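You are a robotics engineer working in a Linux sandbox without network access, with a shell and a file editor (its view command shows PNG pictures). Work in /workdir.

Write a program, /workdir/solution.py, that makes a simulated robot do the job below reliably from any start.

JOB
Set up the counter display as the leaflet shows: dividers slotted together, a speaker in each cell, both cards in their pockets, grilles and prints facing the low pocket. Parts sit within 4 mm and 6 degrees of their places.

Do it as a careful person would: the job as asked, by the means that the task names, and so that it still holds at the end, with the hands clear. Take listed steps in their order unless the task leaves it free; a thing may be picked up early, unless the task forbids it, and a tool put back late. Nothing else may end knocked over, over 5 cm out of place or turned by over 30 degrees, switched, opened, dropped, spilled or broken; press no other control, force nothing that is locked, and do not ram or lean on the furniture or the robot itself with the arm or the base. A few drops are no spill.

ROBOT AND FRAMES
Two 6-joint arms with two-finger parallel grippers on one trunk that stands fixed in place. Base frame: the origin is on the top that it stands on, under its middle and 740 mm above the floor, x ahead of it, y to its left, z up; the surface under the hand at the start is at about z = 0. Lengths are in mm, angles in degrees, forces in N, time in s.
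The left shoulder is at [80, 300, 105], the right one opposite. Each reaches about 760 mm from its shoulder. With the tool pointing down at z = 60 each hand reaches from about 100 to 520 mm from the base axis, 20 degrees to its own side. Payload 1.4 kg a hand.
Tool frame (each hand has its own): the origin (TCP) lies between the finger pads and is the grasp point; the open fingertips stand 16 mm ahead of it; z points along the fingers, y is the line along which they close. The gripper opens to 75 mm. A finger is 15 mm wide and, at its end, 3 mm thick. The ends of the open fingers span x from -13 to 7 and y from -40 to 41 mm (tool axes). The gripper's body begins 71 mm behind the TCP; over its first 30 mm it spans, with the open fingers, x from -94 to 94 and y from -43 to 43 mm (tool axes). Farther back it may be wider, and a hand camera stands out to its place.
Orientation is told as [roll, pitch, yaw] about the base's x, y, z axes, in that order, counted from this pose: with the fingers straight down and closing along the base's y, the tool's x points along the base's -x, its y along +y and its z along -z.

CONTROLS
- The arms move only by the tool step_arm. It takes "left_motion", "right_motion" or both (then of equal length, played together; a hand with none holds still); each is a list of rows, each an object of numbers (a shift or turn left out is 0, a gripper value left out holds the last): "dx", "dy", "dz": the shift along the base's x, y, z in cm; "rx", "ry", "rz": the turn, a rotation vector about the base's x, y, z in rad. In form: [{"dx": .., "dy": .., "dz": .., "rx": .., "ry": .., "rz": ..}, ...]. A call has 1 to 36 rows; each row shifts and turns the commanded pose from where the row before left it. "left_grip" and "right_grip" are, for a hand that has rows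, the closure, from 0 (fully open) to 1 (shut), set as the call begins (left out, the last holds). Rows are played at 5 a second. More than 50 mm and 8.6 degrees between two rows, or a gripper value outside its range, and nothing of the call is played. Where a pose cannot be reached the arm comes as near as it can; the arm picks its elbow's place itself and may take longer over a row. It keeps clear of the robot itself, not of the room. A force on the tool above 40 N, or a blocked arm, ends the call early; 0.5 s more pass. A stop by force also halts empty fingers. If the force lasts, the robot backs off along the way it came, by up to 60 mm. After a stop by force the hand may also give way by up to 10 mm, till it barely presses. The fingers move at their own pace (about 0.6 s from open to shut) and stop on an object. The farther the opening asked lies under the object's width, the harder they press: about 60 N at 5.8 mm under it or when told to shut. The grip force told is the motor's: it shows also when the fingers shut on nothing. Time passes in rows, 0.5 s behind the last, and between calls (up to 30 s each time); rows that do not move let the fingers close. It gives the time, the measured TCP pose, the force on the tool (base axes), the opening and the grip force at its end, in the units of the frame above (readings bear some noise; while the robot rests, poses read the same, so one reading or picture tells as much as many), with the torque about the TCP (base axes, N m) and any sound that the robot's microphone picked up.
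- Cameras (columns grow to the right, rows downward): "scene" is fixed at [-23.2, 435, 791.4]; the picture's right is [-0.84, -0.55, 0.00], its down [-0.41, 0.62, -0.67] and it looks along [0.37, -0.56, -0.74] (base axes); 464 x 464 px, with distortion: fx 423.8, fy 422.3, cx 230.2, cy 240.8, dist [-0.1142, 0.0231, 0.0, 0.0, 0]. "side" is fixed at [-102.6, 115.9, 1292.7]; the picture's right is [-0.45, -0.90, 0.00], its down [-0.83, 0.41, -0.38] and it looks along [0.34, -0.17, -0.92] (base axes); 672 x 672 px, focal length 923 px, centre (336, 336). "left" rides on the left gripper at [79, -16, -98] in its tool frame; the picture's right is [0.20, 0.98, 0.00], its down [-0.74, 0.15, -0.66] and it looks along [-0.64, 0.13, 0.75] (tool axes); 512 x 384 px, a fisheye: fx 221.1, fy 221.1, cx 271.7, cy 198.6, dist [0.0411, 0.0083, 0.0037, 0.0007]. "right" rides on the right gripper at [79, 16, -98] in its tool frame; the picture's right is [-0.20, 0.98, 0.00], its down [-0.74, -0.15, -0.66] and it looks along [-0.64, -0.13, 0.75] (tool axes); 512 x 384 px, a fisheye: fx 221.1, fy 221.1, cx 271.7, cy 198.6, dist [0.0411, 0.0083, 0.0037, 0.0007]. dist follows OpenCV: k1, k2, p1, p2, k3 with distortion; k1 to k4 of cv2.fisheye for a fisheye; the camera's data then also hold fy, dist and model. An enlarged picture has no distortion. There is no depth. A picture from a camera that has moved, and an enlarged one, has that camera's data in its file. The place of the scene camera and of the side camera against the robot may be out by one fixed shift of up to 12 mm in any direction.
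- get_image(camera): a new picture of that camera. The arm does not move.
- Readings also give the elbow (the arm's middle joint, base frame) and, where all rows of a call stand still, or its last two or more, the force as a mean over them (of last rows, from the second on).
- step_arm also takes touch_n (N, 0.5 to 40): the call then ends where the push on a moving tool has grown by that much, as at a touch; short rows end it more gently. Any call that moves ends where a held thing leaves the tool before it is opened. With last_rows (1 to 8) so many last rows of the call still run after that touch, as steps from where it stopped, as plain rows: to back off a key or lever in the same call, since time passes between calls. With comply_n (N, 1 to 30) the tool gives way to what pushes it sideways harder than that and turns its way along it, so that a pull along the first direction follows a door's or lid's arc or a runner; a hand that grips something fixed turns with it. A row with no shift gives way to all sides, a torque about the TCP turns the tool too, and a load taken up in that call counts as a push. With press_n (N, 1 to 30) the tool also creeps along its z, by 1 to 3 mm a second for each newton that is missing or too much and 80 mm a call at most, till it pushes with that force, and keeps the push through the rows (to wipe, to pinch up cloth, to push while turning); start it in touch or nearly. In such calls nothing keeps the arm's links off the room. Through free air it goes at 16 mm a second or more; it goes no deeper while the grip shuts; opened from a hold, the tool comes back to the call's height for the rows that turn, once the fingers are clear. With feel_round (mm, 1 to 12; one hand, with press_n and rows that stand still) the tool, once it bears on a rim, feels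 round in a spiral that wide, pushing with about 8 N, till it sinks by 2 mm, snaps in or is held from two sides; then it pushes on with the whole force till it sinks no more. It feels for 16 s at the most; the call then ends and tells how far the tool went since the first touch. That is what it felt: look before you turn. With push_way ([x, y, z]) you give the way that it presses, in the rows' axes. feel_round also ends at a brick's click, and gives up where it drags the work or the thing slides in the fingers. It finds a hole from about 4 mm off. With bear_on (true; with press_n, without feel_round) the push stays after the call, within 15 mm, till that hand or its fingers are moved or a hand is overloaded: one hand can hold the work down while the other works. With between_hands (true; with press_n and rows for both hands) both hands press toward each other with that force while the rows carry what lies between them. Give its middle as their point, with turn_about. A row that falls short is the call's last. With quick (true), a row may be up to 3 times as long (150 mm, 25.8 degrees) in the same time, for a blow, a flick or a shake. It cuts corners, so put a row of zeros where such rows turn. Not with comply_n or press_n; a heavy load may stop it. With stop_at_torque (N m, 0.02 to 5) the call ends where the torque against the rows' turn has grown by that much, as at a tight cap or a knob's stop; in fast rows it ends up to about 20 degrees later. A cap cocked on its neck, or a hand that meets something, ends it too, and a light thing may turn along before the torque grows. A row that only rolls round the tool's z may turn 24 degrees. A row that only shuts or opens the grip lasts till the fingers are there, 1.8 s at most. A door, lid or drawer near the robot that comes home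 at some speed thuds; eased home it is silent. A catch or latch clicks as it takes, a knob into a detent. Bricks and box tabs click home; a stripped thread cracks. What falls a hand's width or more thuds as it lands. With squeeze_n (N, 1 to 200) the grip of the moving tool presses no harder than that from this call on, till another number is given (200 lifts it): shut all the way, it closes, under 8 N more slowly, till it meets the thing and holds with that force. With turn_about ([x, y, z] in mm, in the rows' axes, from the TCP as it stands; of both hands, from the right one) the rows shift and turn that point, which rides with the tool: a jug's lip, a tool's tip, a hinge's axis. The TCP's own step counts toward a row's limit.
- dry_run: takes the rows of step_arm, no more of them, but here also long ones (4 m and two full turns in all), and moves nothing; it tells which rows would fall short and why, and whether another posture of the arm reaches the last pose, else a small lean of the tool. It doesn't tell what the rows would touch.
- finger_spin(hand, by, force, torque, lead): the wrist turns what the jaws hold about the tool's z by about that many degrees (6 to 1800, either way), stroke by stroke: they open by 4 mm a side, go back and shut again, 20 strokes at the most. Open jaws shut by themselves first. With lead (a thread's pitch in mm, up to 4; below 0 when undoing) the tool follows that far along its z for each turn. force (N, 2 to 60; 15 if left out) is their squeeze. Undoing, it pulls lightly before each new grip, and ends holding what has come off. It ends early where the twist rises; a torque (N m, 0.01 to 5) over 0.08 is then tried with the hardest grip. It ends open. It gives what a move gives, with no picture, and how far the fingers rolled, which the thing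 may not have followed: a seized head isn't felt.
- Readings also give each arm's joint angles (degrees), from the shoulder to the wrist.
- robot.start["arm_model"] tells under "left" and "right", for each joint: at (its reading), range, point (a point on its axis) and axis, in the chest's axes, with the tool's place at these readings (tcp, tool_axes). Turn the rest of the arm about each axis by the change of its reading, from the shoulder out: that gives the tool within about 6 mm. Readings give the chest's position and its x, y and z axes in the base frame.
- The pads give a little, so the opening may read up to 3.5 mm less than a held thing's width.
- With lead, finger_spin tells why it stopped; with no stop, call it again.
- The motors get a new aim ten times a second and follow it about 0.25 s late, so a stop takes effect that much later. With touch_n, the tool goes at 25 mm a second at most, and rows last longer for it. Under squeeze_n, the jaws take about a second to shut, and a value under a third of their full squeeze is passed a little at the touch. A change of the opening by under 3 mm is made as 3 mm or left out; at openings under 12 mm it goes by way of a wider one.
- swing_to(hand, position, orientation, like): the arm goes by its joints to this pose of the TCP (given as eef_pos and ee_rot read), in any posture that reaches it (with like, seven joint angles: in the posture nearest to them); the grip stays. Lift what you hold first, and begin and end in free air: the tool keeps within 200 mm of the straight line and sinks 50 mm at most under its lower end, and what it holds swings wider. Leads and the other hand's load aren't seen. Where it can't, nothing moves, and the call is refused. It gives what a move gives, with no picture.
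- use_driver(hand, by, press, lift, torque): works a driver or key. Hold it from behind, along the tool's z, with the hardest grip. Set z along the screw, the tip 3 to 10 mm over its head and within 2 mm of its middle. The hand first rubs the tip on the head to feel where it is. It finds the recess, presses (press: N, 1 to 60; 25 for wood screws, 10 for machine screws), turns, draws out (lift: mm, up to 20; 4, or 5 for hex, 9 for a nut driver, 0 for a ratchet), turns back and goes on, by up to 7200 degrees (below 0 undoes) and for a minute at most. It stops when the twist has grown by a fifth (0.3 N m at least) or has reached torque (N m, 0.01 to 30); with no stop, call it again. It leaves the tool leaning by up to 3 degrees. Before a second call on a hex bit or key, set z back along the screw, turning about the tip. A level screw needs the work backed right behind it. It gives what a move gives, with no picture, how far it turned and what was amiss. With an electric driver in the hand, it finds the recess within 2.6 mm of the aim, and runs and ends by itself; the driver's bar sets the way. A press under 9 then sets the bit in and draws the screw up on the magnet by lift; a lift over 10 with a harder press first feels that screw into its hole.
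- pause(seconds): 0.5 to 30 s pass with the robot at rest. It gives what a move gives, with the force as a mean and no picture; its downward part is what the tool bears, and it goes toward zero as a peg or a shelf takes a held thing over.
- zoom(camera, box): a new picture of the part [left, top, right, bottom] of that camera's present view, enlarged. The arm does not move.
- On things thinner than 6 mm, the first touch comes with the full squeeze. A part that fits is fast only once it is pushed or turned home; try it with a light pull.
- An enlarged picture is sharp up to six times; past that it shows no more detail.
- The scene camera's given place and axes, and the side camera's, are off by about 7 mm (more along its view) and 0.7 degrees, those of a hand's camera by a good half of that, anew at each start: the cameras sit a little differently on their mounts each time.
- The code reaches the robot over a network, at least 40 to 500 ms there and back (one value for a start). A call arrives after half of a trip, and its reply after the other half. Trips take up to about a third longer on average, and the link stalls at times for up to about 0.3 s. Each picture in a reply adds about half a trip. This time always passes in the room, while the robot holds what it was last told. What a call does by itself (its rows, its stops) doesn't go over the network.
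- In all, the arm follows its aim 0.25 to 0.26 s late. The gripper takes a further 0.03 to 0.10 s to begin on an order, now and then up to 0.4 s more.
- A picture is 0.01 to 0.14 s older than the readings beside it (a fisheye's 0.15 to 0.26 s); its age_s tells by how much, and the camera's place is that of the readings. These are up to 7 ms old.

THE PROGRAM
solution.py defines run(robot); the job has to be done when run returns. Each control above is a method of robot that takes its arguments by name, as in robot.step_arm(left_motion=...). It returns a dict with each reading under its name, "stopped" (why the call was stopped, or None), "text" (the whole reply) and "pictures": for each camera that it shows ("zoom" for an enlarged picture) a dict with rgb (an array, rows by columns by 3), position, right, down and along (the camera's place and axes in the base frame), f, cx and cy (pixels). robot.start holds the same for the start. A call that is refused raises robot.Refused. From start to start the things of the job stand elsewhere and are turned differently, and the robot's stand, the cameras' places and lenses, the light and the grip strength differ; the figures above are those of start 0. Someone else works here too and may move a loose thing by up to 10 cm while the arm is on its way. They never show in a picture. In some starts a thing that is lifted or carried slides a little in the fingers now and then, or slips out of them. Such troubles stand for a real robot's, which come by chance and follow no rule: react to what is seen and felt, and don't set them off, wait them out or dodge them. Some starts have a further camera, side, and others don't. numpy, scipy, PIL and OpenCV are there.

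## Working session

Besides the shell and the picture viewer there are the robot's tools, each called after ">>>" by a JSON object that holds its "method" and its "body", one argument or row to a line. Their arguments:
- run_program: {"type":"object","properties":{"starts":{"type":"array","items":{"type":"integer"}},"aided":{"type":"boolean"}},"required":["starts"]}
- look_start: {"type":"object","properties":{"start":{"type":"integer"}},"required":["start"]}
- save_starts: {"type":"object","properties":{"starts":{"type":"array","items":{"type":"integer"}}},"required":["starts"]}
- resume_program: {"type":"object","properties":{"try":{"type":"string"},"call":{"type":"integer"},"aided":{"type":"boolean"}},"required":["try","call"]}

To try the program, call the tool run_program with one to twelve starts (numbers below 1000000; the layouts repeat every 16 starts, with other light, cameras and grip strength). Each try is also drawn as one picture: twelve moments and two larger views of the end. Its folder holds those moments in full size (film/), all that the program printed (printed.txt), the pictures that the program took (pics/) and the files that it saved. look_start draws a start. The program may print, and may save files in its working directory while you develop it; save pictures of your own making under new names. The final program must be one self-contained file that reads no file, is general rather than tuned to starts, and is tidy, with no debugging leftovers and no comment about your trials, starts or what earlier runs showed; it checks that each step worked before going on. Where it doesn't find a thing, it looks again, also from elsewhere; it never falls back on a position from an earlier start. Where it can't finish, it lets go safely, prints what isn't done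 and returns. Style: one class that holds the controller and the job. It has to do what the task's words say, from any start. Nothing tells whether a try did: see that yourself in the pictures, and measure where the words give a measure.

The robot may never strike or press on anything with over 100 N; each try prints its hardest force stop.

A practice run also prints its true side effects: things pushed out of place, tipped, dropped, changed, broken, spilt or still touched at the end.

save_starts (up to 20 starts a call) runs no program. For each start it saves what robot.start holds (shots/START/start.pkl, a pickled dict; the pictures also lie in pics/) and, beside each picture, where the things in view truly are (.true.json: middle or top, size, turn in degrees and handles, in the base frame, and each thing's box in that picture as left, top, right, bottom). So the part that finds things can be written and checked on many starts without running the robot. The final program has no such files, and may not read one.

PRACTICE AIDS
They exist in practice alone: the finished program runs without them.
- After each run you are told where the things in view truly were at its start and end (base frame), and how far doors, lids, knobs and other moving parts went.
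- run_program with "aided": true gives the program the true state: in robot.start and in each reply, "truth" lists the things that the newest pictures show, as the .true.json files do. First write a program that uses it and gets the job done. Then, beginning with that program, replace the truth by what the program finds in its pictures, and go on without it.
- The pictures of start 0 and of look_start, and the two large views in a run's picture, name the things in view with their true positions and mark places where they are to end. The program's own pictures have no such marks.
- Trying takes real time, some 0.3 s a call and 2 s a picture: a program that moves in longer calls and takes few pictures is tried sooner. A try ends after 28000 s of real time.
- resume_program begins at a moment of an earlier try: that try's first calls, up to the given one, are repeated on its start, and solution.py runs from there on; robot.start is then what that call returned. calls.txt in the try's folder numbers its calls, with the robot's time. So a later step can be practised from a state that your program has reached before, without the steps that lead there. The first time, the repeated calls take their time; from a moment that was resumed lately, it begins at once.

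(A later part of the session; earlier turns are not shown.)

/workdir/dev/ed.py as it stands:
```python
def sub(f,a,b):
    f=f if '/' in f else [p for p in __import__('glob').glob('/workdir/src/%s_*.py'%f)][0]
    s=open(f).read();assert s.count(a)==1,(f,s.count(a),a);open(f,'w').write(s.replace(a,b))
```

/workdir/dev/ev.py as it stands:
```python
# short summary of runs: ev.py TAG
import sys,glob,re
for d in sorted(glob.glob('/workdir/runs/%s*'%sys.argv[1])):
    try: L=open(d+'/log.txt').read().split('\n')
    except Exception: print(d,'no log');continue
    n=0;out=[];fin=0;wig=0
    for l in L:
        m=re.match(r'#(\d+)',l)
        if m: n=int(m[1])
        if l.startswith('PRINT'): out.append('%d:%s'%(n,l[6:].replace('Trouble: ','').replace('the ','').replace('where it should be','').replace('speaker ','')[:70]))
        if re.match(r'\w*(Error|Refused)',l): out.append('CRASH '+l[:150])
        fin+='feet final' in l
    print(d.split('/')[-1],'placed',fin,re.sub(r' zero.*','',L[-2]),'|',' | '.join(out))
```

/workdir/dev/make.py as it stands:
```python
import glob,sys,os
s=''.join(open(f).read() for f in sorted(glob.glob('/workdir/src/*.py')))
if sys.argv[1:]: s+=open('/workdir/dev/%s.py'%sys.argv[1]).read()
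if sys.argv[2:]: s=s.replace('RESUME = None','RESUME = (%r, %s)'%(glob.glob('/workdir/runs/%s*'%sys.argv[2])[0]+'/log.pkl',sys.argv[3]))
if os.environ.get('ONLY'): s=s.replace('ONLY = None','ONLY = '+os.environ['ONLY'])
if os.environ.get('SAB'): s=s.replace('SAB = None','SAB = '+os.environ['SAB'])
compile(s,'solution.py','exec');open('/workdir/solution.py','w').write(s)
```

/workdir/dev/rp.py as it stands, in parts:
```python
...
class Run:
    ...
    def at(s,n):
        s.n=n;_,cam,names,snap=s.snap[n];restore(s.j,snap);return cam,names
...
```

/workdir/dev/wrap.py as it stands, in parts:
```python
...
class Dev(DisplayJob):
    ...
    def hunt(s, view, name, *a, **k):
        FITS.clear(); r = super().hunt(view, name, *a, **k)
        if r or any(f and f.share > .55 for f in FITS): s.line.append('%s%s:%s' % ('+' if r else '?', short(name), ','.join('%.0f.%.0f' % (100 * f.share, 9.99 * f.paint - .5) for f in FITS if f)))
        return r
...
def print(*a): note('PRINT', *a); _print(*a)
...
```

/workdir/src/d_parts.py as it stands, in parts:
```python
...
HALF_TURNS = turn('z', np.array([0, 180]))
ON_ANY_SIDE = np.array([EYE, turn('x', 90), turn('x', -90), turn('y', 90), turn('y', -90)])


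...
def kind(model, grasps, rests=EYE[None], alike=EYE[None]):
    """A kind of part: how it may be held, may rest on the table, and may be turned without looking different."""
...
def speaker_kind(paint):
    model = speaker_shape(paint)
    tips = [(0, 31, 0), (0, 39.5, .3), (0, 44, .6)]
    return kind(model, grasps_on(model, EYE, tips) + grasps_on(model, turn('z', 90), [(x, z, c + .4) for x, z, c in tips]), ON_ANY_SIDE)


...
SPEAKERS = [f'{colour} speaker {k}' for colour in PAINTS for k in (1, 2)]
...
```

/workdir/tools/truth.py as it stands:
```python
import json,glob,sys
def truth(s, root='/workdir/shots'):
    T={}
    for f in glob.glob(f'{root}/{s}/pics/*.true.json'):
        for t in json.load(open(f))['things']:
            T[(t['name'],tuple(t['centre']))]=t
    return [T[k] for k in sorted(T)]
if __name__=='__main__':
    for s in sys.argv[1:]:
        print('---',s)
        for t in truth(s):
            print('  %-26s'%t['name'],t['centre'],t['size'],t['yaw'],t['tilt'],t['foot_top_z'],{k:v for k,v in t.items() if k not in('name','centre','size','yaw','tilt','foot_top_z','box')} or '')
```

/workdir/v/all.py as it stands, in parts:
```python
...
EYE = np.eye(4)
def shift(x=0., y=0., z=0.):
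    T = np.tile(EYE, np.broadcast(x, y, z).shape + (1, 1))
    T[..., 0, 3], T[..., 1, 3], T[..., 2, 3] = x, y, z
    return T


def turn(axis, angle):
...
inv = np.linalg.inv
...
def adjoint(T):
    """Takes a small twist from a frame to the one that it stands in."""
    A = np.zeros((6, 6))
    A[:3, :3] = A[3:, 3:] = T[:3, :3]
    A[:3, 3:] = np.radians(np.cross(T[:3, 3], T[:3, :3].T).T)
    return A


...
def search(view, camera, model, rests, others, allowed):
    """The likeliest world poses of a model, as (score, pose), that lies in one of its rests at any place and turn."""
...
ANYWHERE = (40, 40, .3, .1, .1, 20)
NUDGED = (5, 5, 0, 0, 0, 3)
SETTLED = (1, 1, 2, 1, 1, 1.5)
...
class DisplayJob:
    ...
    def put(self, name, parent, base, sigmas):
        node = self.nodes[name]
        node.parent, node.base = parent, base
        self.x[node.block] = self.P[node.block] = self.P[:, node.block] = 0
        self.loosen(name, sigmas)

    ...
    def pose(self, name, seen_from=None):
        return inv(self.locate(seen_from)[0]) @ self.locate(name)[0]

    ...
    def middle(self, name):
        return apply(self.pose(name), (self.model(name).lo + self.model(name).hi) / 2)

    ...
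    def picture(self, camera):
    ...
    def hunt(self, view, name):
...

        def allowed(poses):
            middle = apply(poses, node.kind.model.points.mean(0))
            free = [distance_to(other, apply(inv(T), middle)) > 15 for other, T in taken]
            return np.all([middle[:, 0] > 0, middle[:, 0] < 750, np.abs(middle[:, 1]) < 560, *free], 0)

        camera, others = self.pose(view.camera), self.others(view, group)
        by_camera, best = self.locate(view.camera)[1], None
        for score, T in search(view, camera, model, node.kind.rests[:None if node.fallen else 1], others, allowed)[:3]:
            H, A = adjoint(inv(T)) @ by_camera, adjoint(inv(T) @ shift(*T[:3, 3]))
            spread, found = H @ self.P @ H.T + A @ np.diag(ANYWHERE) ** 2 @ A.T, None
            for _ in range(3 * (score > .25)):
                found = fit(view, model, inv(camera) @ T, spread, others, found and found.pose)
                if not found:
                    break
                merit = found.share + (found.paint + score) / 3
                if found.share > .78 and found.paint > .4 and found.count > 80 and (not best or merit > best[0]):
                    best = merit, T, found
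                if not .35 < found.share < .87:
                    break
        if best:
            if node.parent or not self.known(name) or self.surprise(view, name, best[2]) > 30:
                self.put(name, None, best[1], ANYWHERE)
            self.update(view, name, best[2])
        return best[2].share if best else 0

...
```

View /workdir/runs/026_start1/film.png

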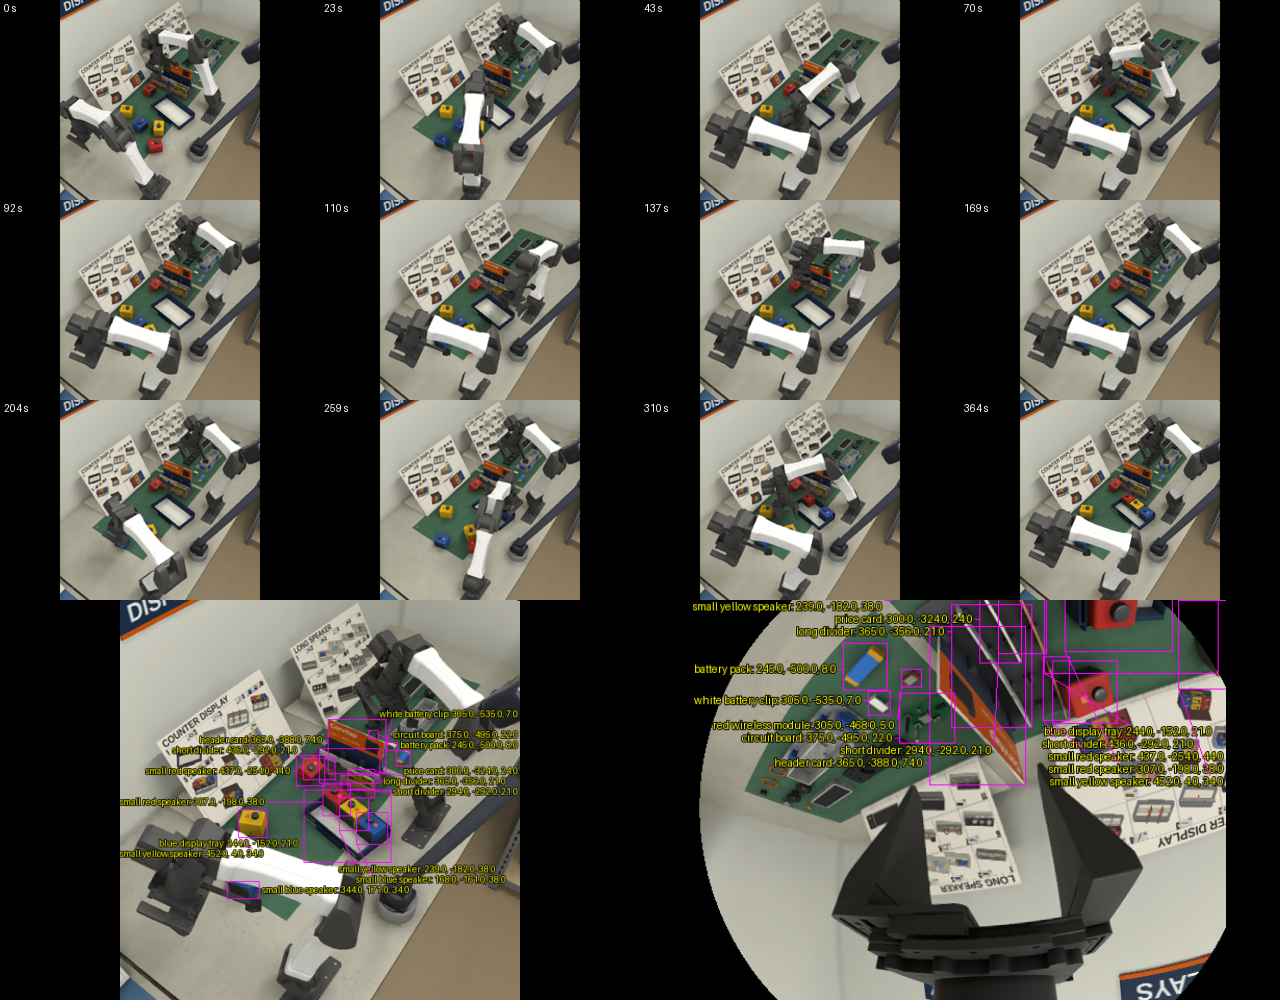

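```bash
cd /workdir && python3 dev/ev.py 020; python3 dev/ev.py 022; python3 dev/ev.py 024; cat dev/slip.py; grep "look" runs/026_start1/log.txt | awk '{n=substr($1,2)+0} n>=36 && n<=100' | grep -o "^#[0-9]* look [a-z]*\|[!?+]*red[12]:[^ ]*" | tr '\n' ' ' | cut -c1-2500; echo; grep "look" runs/026_start12/log.txt | awk '{n=substr($1,2)+0} n>=59 && n<=205' | grep -o "^#[0-9]* look [a-z]*\|[!?+]*yel2:[^ ]*" | tr '\n' ' ' | sed 's/ look//g'| cut -c1-2500
```

```text
020_start3 placed 11 end: calls 339 clock 478.0 real 665 | 339:The display is set up.
020_start5 placed 5 end: calls 172 clock 253.1 real 358 | 170:left arm was stopped: stopped in row 6 (left hand): held thing left to | CRASH ValueError: not enough values to unpack (expected 2, got 0)
020_start6 placed 11 end: calls 334 clock 513.9 real 681 | 184:yellow 1 has moved. | 334:The display is set up.
020_start7 placed 11 end: calls 380 clock 667.8 real 850 | 380:The display is set up.
022_start10 placed 11 end: calls 375 clock 676.0 real 674 | 156:yellow 1 has moved. | 375:The display is set up.
022_start11 placed 11 end: calls 373 clock 534.1 real 634 | 373:The display is set up.
022_start13 placed 11 end: calls 395 clock 622.6 real 704 | 262:blue 2 is not seen . | 395:The display is set up.
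022_start14 placed 11 end: calls 361 clock 555.1 real 658 | 80:right arm was stopped: stopped in row 1 (right hand): force on tool pa | 213:red 2 has moved. | 361:The display is set up.
022_start15 placed 11 end: calls 351 clock 629.9 real 654 | 351:The display is set up.
022_start16 placed 11 end: calls 423 clock 607.2 real 682 | 423:The display is set up.
022_start17 placed 11 end: calls 350 clock 616.2 real 666 | 350:The display is set up.
022_start8 placed 9 end: calls 634 clock 1063.3 real 1285 | 148:blue 2 has moved. | 352:header card does not go in. | 412:header card does not go in. | 467:header card does not go in. | 533:header card does not sit in its place. | 539:header card is not seen . | 552:header card is not seen . | 561:header card is not seen . | 570:header card is not seen . | 579:header card is not seen . | 588:header card has moved. | 595:header card has moved. | 601:header card is not seen . | 611:header card is not seen . | 621:header card is not seen . | 631:header card is not seen . | 634:Not in place: header card, price card.
022_start9 placed 11 end: calls 572 clock 935.8 real 1104 | 372:yellow 1 does not go in. | 474:yellow 1 does not go in. | 572:The display is set up.
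024_start21 placed 11 end: calls 361 clock 612.4 real 592 | 204:yellow 1 has moved. | 206:yellow 1 has moved. | 361:The display is set up.
024_start25 placed 11 end: calls 700 clock 1199.9 real 1281 | 116:long divider does not go in. | 218:long divider does not go in. | 302:long divider does not go in. | 573:left arm was stopped: stopped in row 5 (left hand): held thing left to | 700:The display is set up.
024_start27 placed 11 end: calls 371 clock 532.6 real 563 | 371:The display is set up.
024_start28 placed 11 end: calls 347 clock 675.7 real 625 | 170:right arm was stopped: stopped in row 8 (right hand): held thing left  | 347:The display is set up.
024_start30 placed 11 end: calls 373 clock 671.6 real 672 | 373:The display is set up.
024_start8 placed 11 end: calls 415 clock 613.9 real 690 | 415:The display is set up.
# in-hand changes between looks: slip.py TAG...
import sys;A=sys.argv[1:];sys.argv=sys.argv[:1]
exec(open('/workdir/dev/rp.py').read())
for d in sorted(d for a in A for d in glob.glob('/workdir/runs/%s*'%a)):
  R=Run(d.split('/')[-1]);j=R.j;last={};out=[]
  for n in sorted(R.snap):
    R.at(n)
    for h in SIDE:
        nm=j.arms[h].load
        if not nm or j.nodes[nm].parent!=h: last.pop(h,None);continue
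        T=j.pose(nm,h)
        if h in last and last[h][0]==nm:
            e=untwist(shift(z=-9)@T@inv(last[h][1])@shift(z=9))
            if norm(e[:3])>2 or norm(e[3:])>2.5: out.append('%d:%s(%.0f,%.0f|%.0f)'%(last[h][2],short(nm),e[0],e[2],e[4]))
        last[h]=nm,T,n
  print(d.split('/')[-1],*out)
#40 look right !red1:27.2/172 ?red1:37.3,38.5,59.3,56.5,56.5,55.5,38.3,32.5 red2:83.5,82.5/190 #42 look right !red1:17.2/196 ?red1:35.1,46.1,57.4,58.4,48.3,60.3,61.3 #44 look right !red1:18.5/251 #46 look left !red1:29.1/156 red2:96.7,96.7/165 #48 look left !red1:26.1/177 red2:97.7/78(12) #50 look left #53 look right red2:88.6,88.6/184(15) #56 look left !red1:32.1/150 ?red1:61.8,56.8,48.8,49.7,49.7,49.7,52.9,46.9,46.9 red2:99.7/130(16) #57 look scene !red1:33.1/187 ?red1:42.7,49.8,41.8,52.8,51.8,53.8,37.5,61.4,48.5 #58 look side !red1:21.0/227 #61 look right red2:78.6,79.6/208 #63 look right !red1:23.1/201 #65 look right !red1:30.1/164 #68 look left !red1:39.5/147 red2:100.7/103 #70 look left !red1:44.3/68 red2:100.9/35 #72 look left #75 look right red2:90.6,91.6/190 #78 look left red2:95.5,95.5/60 #79 look scene !red1:34.1/185 ?red1:52.7,37.7,37.7,54.5,69.5,65.7,50.7,62.7,60.7 #80 look side !red1:22.0/227 ?red1:36.7,31.7,55.7,56.7,57.7,43.6,56.7,59.7 #83 look right !red1:41.2/143 ?red1:34.2,31.6,57.6,60.6,52.6 red2:85.5,84.5/202 #85 look right !red1:27.3/185 #87 look right !red1:28.3/157 #90 look left !red1:26.1/175 red2:90.7,91.7/176 #92 look left !red1:20.4/122 red2:90.7,90.7/58(17) #94 look left #97 look right !red1:28.2/72 ?red1:86.9,86.9,91.9,49.5,84.7,100.7 red2:94.6,95.6/190 #100 look left !red1:33.1/172 ?red1:53.9,68.8,66.9,65.7,68.7,45.8,51.8,51.9,51.7 red2:95.6,95.6/201 

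#63 right !yel2:21.1/193 ?yel2:64.4,67.4,67.4,40.5,42.5,40.5,50.4,48.3,48.3 #65 right !yel2:21.3/238 #67 right #69 left !yel2:37.3/178 #71 left !yel2:28.3/183 #73 left #76 right !yel2:30.2/125 ?yel2:45.4,54.9,45.5,70.6,68.6,70.6 #79 left !yel2:18.1/103 ?yel2:41.7,70.9,64.9,57.5,58.5,58.4,44.5,46.6,48.5 #80 scene !yel2:33.2/178 ?yel2:52.5,65.6,61.7,59.7,58.7,63.4,58.6,53.6,55.7 #81 side !yel2:49.1/145 ?yel2:72.5,66.6,64.6,60.6,60.6,60.6,33.4 #84 right !yel2:31.2/129 ?yel2:65.4,66.5,67.4,46.4,44.5,40.4,66.4,66.5,67.4 #86 right !yel2:16.2/197 ?yel2:49.6,53.6,49.6,44.6,52.7,52.7,39.5,60.6,60.6 #88 right #91 left !yel2:20.2/183 #93 left !yel2:23.1/133 ?yel2:39.6,58.5,57.5,54.6,46.6,43.7,34.2 #95 left #98 right #101 left #102 scene !yel2:28.3/178 ?yel2:63.4,61.4,63.4,36.4,40.5,42.6,60.5,56.6,60.6 #103 side !yel2:34.2/185 ?yel2:50.5,66.6,63.6,62.6,60.6,60.6,66.6,67.6,66.6 #106 right !yel2:27.1/172 ?yel2:50.5,51.5,51.5,57.6,66.5,63.4,53.4,29.2 #108 right !yel2:15.3/146 ?yel2:59.4,57.4,57.4,28.3,42.4,44.5,41.3 #110 right #113 left !yel2:29.3/160 ?yel2:55.6,50.6,56.3,42.7,50.8,70.8 #115 left !yel2:17.3/172 #117 left #120 right !yel2:11.3/96 ?yel2:48.4,74.6,58.6,70.7,61.7,66.4,72.5,62.4,65.7 #123 left !yel2:42.3/76 ?yel2:59.2,81.3,64.3,66.3,77.6,75.5,76.5 #124 scene !yel2:29.1/140 ?yel2:42.6,37.6,52.5,70.3,67.4,66.3 #125 side !yel2:24.3/157 ?yel2:66.6,63.6,61.6,60.6,60.6,60.6,61.6,61.6,61.6 #128 right !yel2:28.1/124 ?yel2:28.4,29.5,39.5,56.5,39.5 #130 left !yel2:33.2/210 ?yel2:37.4,35.6,61.7,58.7,60.7,37.3,67.6,62.6 #131 right !yel2:35.1/124 ?yel2:49.4,43.4,46.4,36.4,58.4,59.4,48.5,37.5,37.5 #134 right !yel2:23.3/143 ?yel2:60.4,67.5,67.5,39.5,40.5,41.4,61.4,69.4,67.5 #136 right !yel2:20.1/189 #138 right #140 left !yel2:37.1/233 ?yel2:54.1,53.4,54.2,42.6,41.6,62.7,24.4 #142 left !yel2:28.3/183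 #144 left #147 right !yel2:19.1/134 ?yel2:47.4,47.4,47.5,72.5,69.5,69.5,37.5,33.4 #150 left !yel2:23.1/106 ?yel2:48.4,48.5,54.5,44.3,45.3,45.3,39.5,60.4,59.4 #151 scene !yel2:42.6/221 ?yel2:52.1,37.5,48.2,61.4,59.4,58.4 #152 side !yel2:43.3/183 ?yel2:54.6,64.6,59.6,57.6,60.6,59.6,62.6,65.6,63.6 #155 right !yel2:23.1/195 ?yel2:67.4,66.4,71.6,44.5,38.4,32.4,58.3,65.4,65.4 #157 right !yel2:26.1/220 ?yel2:38.3,28.5,52.5,58.5,55.5,43.4,43.4,46.4 #159 right #162 left !yel2:15.1/134 #164 left !yel2:23.2/111 ?yel2:52.5,55.4,60.5,36.6,56.4,55.6,33.5 #166 left #169 right #172 left #173 scene !yel2:33.4/178 ?yel2:64.3,61.3,62.3,42.3,36.5,49.7 #174 side !yel2:32.3/183 ?yel2:45.6,61.6,60.6,6
```

```bash
cd /workdir && cat dev/rp.py; cat dev/t1.py; ls dev; nproc
```

```text
exec(open('/workdir/dev/lib.py').read())
exec(open('/workdir/dev/wrap.py').read().split('_print = print')[0])
class Run:
    def __init__(s,tag):
        s.dir=sorted(glob.glob('/workdir/runs/%s*'%tag))[0];vars(s).update(pickle.load(open(s.dir+'/log.pkl','rb')))
        s.call={c[0]:c for c in s.calls};s.snap={l[0]:l for l in s.looks};s.n=0;s.last=s.start;s.j=Dev(s)
        s.files=dict(zip([c[0] for c in s.calls if c[1]=='zoom'],sorted(glob.glob(s.dir+'/pics/*_zoom.png'),key=lambda f:int(f.split('/')[-1].split('_')[0]))))
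    def zoom(s,**k):
        p=dict(s.call[s.n][4]['zoom']);p['rgb']=cv2.imread(s.files[s.n])[:,:,::-1];return {'pictures':{'zoom':p}}
    def at(s,n):
        s.n=n;_,cam,names,snap=s.snap[n];restore(s.j,snap);return cam,names
    def redo(s,n):
        cam,names=s.at(n);LOG.clear();s.j.look(cam,names);return LOG[-1]
    def draw(s,n,names=None,redo=True,k=2,crop=None):
        cam,nm=s.at(n)
        if redo: print(s.redo(n)[:300])
        j=s.j;v=j.picture(cam);im=None
        for name in names or nm:
            if j.known(name): im=overlay(v,j.model(name),j.pose(name,v.camera),j.others(v,[name]),k,im,rad=14+k*2)
        if im is None: im=cv2.resize(bright(v.image[:,:,::-1],.6),None,fx=k,fy=k)
        if crop:
            p=project(v,apply(j.pose(crop,v.camera),j.model(crop).points))*k;c=(p.min(0)+p.max(0))/2;r=max(np.ptp(p,axis=0).max()*.6,30)
            im=cv2.getRectSubPix(im,(int(2*min(r,256*k)),)*2,tuple(np.clip(c,min(r,256*k),512*k-min(r,256*k)).astype(float)))
        im=np.ascontiguousarray(im);cv2.putText(im,str(n),(3,int(im.shape[0]/18)+3),0,im.shape[0]/600,(0,0,255),1+im.shape[0]//500);return im
if __name__=='__main__' and len(sys.argv)>3:
    R=Run(sys.argv[1]);ims=[]
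    for a in sys.argv[4:]:
        n,*crop=a.split(':');nm={short(t):t for t in R.j.nodes}
        ims.append(R.draw(int(n.rstrip('p')),None,not n.endswith('p'),4 if crop else 2,nm[crop[0]] if crop else None))
    montage(ims,int(sys.argv[2]),int(sys.argv[3]))
exec(open('/workdir/dev/lib.py').read())
from truth import truth
def setup(s):
    S=pickle.load(open('/workdir/shots/%d/start.pkl'%s,'rb'));j=DisplayJob(Rec(start=S));n={}
    tt=truth(s)+[t for t in truth(s+16) if t['name'] not in [u['name'] for u in truth(s)]] if s<16 else truth(s)
    for t in tt:
        T=shift(*t['centre'][:2])@turn('z',t['yaw']);nm=t['name']
        if nm=='blue display tray': j.put('tray',None,T,ANYWHERE)
        if nm=='header card': j.put('rack',None,T@shift(0,-48,0),ANYWHERE)
        if nm.startswith('small') and nm.endswith('speaker'):
            k=nm[6:];n[k]=n.get(k,0)+1
            if n[k]<3: j.put('%s %d'%(k,n[k]),None,T,ANYWHERE)
    return j
if __name__=='__main__':
  for s in map(int,sys.argv[1:]):
    j=setup(s);t0=time.time();out=[]
    if not j.known('rack'): print(s,'no rack');continue
    j.nodes['header card'].base=shift(115)@j.nodes['header card'].base
    for step in j.steps:
        while any(p.part is None for p in step):
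            todo=[p for p in step if p.part is None]
            todo=list(filter(j.awkward,todo)) or todo
            names=[n for n in j.things if j.known(n) and j.nodes[n].parent!='tray' and any(n.startswith(p.kind) for p in todo)]
            ms=[m for m in (j.plan(n,todo,0) for n in names) if m and m.cost<10] or [m for m in (j.plan(n,todo,2) for n in names) if m]
            if not ms: out.append('FAIL '+todo[0].kind);todo[0].part='x';continue
            m=min(ms,key=lambda m:m.cost);name=m.name;K=j.nodes[name].kind;o=name[:3]+'%.0f:'%m.cost;hand,k=m.hand,m.grasp
            for _ in range(4):
                G=K.grasps[k];tip=apply(G,(0,0,TIP));o+='%s(%d,%d,t%d)'%(hand[0].upper(),round(tip[0]),round(tip[2]),round(np.degrees(np.arccos(-G[2,2]))))
                j.put(name,hand,inv(G),GRIPPED);j.arms[hand].grasp=k;m=j.plan(name,todo,2)
                if not m: o+='FAIL';todo[0].part='x';j.put(name,'tray',todo[0].pose,SETTLED);break
                if not m.stop: j.put(name,'tray',m.place.pose,SETTLED);m.place.part=name;break
                hand,k=m.stop.taker,m.stop.grasp;o+='>%.0f'%m.cost
            out.append(o)
    print(s,'%.0fs'%(time.time()-t0),j.lost(),' '.join(out),flush=True)
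an1.py
an2.py
an3.py
an4.py
an5.py
an6.py
an7.py
base.py
bundle.py
comp.py
ed.py
ev.py
exp1.py
fit0.py
geo_finger.py
geo_rack.py
geo_rack2.py
geo_spk.py
geo_tray.py
geo_tray2.py
inn.py
inn2.py
ins.py
lg.sh
lib.py
make.py
rp.py
run1.py
run2.py
run3.py
run4.py
run5.py
seq.py
slip.py
st.py
t1.py
t10.py
t11.py
t12.py
t2.py
t3.py
t4.py
t5.py
t6.py
t7.py
t8.py
t9.py
vis.py
wrap.py
2
```

```bash
cd /workdir && cp -r src /tmp/src_026 && python3 - <<'E'
exec(open('dev/ed.py').read())
sub('d',"""ON_ANY_SIDE = np.array([EYE, turn('x', 90), turn('x', -90), turn('y', 90), turn('y', -90)])
""","""ANY_WAY_UP = np.array([T for angle in (*range(0, 360, 15), *(90, 270) * 3)
                       for T in (turn('x', angle), turn('y', angle), turn('x', 90) @ turn('z', angle))])
""")
sub('d',"ON_ANY_SIDE)","ANY_WAY_UP)")
sub('e',"NUDGED = (","TOPPLED = (40, 40, 5, 12, 12, 20)\nNUDGED = (")
sub('e',"""        for score, T in search(view, camera, model, node.kind.rests[:None if node.fallen else 1], others, allowed)[:3]:
            H, A = adjoint(inv(T)) @ by_camera, adjoint(inv(T) @ shift(*T[:3, 3]))
            spread, found = H @ self.P @ H.T + A @ np.diag(ANYWHERE) ** 2 @ A.T, None
""","""        ways = [(node.kind.rests[:1], ANYWHERE, 3)] + [(node.kind.rests, TOPPLED, 6)] * (node.fallen and name in SPEAKERS)
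        guesses = [(*guess, sigmas) for rests, sigmas, count in ways for guess in search(view, camera, model, rests, others, allowed)[:count]]
        for score, T, sigmas in guesses:
            H, A = adjoint(inv(T)) @ by_camera, adjoint(inv(T) @ shift(*T[:3, 3]))
            spread, found = H @ self.P @ H.T + A @ np.diag(sigmas) ** 2 @ A.T, None
""")
sub('e',"merit = found.share + (found.paint + score) / 3","merit = found.share + (found.paint + score) / 3 - .08 * (sigmas is TOPPLED)")
sub('e',"best = merit, T, found","best = merit, T, found, sigmas")
sub('e',"self.put(name, None, best[1], ANYWHERE)","self.put(name, None, best[1], best[3])")
E
cat > dev/t13.py <<'E'
import sys;A=sys.argv[1:];sys.argv=sys.argv[:1]
exec(open('/workdir/dev/rp.py').read())
R=Run(A[0]);j=R.j;name=A[1]
for n in sorted(R.snap):
    if int(A[2])<=n<=int(A[3]):
        cam,_=R.at(n);j.line=[];t=time.time();v=j.picture(cam);j.nodes[name].fallen=True;r=j.hunt(v,name)
        T=j.pose(name)
        print(n,cam,'%.2f'%r,*( (j.middle(name).round(0),'up',T[2,:3].round(2)) if r else (j.line,)),'%.1fs'%(time.time()-t))
E
export OMP_NUM_THREADS=1; (python3 dev/t13.py 026_start1 "red speaker 1" 40 100 | cut -c1-110 > /tmp/a.txt &  python3 dev/t13.py 026_start12 "yellow speaker 2" 63 125 | cut -c1-110 > /tmp/b.txt; wait); cat /tmp/a.txt /tmp/b.txt | grep -v "0.00 \[\]"
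```

```text
40 right 0.80 [ 492. -268.   14.] up [ 0.12 -0.93 -0.35] 1.6s
42 right 0.85 [ 435. -264.   33.] up [-0.16  0.39 -0.91] 1.7s
44 right 0.94 [ 423. -260.   41.] up [0.12 0.42 0.9 ] 1.7s
46 left 0.99 [ 412. -216.   38.] up [ 0.15 -0.36 -0.92] 1.8s
48 left 0.91 [ 429. -265.   33.] up [ 0.91 -0.41  0.07] 1.8s
50 left 0.00 ['?red1:49.6,65.5,65.5,29.2'] 0.8s
56 left 0.86 [ 438. -259.   35.] up [ 0.14 -0.35 -0.93] 2.0s
57 scene 1.00 [ 452. -288.   29.] up [-0.91  0.41 -0.09] 1.5s
58 side 0.88 [ 447. -269.   38.] up [-0.89  0.44 -0.09] 1.9s
61 right 0.00 ['?red1:16.3,40.4,54.4,59.3,31.4,49.5,54.6,49.5,54.4,61.4,58.4,42.6,43.5,41.4'] 1.5s
63 right 0.92 [ 431. -262.   37.] up [-0.12  0.41 -0.9 ] 1.7s
65 right 0.00 ['?red1:39.2,42.2,41.2,64.9,70.9,73.9,58.5,53.6,52.6,39.3,41.1,35.1,32.4,37.3,33.5,76.7,49.8,43.
68 left 0.00 ['?red1:48.5,50.5,49.5,51.1,42.2,53.6,64.8,65.8,63.8,41.3,53.1,44.7,28.4,69.4,65.4,78.4,48.8,52.6
70 left 0.00 ['?red1:53.1,55.1,58.1,12.1,45.4,59.3,25.4,5.7,64.9,66.9,38.8,47.7,37.7,49.6'] 1.4s
78 left 0.00 ['?red1:44.6,40.6,41.2,57.6,38.5,43.4,57.5,48.5,47.4,12.1,39.0,44.9,62.8,44.8,45.8,4.9,84.6,55.8,
79 scene 0.99 [ 423. -265.   36.] up [-0.25  0.41 -0.88] 1.6s
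80 side 0.94 [ 434. -266.   39.] up [ 0.88 -0.46 -0.08] 1.8s
83 right 0.88 [ 418. -259.   35.] up [0.1  0.43 0.9 ] 2.0s
85 right 0.86 [ 382. -257.   71.] up [-0.7   0.7   0.14] 2.0s
87 right 0.00 ['?red1:46.3,46.3,46.3,39.3,39.4,39.3,17.6,42.3,59.5,48.4,43.6,51.8,45.3,40.5,55.2,61.3,44.8,46.
90 left 0.00 ['?red1:47.6,48.6,45.6,40.2,48.3,38.3,32.2,44.7,42.7,41.2,61.3,52.7,63.2,37.4,67.5,66.5,66.4,83.3
92 left 0.00 ['?red1:47.4,49.4,50.4,43.6,49.4,49.4,48.6,73.5,74.1,35.7,40.5,72.5,62.6,58.3,47.3,67.6,45.5,55.6
97 right 0.00 ['?red1:40.2,35.1,45.2,28.2,60.5,60.5,63.5,61.6,64.8,72.7,65.5,68.7,69.9,55.8,77.6,37.7,42.3,78.
100 left 0.86 [ 434. -267.   37.] up [ 0.47 -0.52 -0.71] 1.7s
63 right 0.79 [ 443. -172.   37.] up [ 0.67 -0.04  0.74] 1.9s
65 right 0.93 [385. -25.  39.] up [ 0.67 -0.74 -0.  ] 1.7s
67 right 0.82 [ 437. -166.   30.] up [ 0.72 -0.22  0.66] 1.7s
69 left 0.86 [405. -40.  37.] up [ 0.24 -0.93 -0.29] 1.7s
71 left 0.98 [386. -31.  32.] up [-0.67 -0.74 -0.05] 1.7s
76 right 0.94 [373.  -9.  40.] up [ 0.72 -0.44 -0.54] 1.7s
79 left 0.00 ['?yel2:2.5,37.4,56.2,56.3,34.3,34.2,46.8,42.7,43.6,12.1,40.3,52.3,73.8,30.5,32.9'] 1.5s
80 scene 0.95 [395. -42.  26.] up [ 0.31  0.79 -0.53] 1.6s
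81 side 0.94 [392. -41.  41.] up [-0.68 -0.73 -0.01] 2.1s
84 right 0.88 [384. -24.  42.] up [ 0.66 -0.75 -0.06] 1.9s
86 right 0.95 [293. -58.  49.] up [ 0.66 -0.04 -0.75] 1.6s
88 right 0.00 ['?yel2:37.6,24.4,32.6,53.5,51.5,47.5,52.5,32.3,53.6,46.4,50.5,78.7,84.6,51.4,89.4,58.3,76.4,57.
91 left 0.98 [378. -30.  41.] up [-0.67 -0.74  0.03] 1.7s
93 left 0.86 [390. -42.  27.] up [-0.2  -0.7  -0.68] 1.8s
95 left 0.00 ['?yel2:15.1,21.1,34.3,66.3,58.1,61.1,59.2,44.2,70.1,46.3,62.3,57.3'] 1.4s
102 scene 0.93 [377. -29.  46.] up [-0.37 -0.58 -0.73] 1.6s
103 side 0.95 [384. -33.  42.] up [-0.68 -0.74 -0.  ] 2.1s
106 right 0.00 ['?yel2:31.7,25.7,56.6,78.8,62.7,67.5,67.5,62.4,77.3,74.3,68.5,67.6,63.6,82.6,47.5,24.6,96.8'] 
108 right 0.94 [375. -25.  38.] up [ 0.67 -0.74 -0.01] 1.8s
110 right 0.00 ['?yel2:73.3,45.7,30.6,47.4,49.2,68.5,43.3,59.3,76.3,71.4,50.7,77.7,74.5,67.4,40.5,71.4'] 1.5s
113 left 0.86 [374. -30.  38.] up [-0.68 -0.72 -0.15] 1.9s
115 left 0.98 [383. -33.  38.] up [-0.67 -0.74  0.  ] 1.7s
120 right 0.85 [389.   0.  52.] up [ 0.47 -0.28 -0.84] 1.8s
123 left 0.86 [ 444. -172.   38.] up [-0.21  0.95  0.25] 1.5s
124 scene 0.95 [394. -45.  18.] up [ 0.38  0.88 -0.26] 1.7s
125 side 0.82 [379. -24.  56.] up [ 0.98 -0.04  0.2 ] 2.1s
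```

```bash
cd /workdir && cp /tmp/src_026/* src/ && python3 dev/make.py wrap && python3 dev/t1.py 12 0 3 | cut -c1-400
```

```text
12 12s [] lon0:R(0,16,t10) sho0:R(-14,16,t0) sho1:R(-14,16,t10) red0:R(0,40,t0) yel0:R(0,40,t10) blu1:R(0,40,t0) blu11:L(0,31,t0)>11L(0,44,t40) yel1:R(0,44,t20) red3:R(0,44,t30) hea1:R(-40,110,t30) pri1:R(-32,27,t10)
0 24s [] lon1:R(-15,16,t0) sho0:R(-14,16,t0) sho0:R(-14,16,t10) blu1:R(0,40,t10) red1:R(0,31,t10) yel2:L(0,44,t30) red1:R(0,40,t20) yel7:L(0,40,t30) blu6:L(0,31,t0)>6R(0,44,t10) hea17:R(40,110,t30)>17L(-80,70,t30) pri11:R(32,27,t0)>11L(-32,12,t90)>5R(0,27,t10)
3 15s [] lon1:R(-15,16,t0) sho0:R(-14,16,t10) sho0:R(-14,16,t10) red0:L(0,40,t10) yel1:L(0,44,t10) blu2:L(0,40,t0) yel0:L(0,31,t0) red1:L(0,44,t20) blu7:R(0,31,t40)>6L(0,40,t0) hea1:R(0,110,t20) pri2:L(32,27,t20)
```

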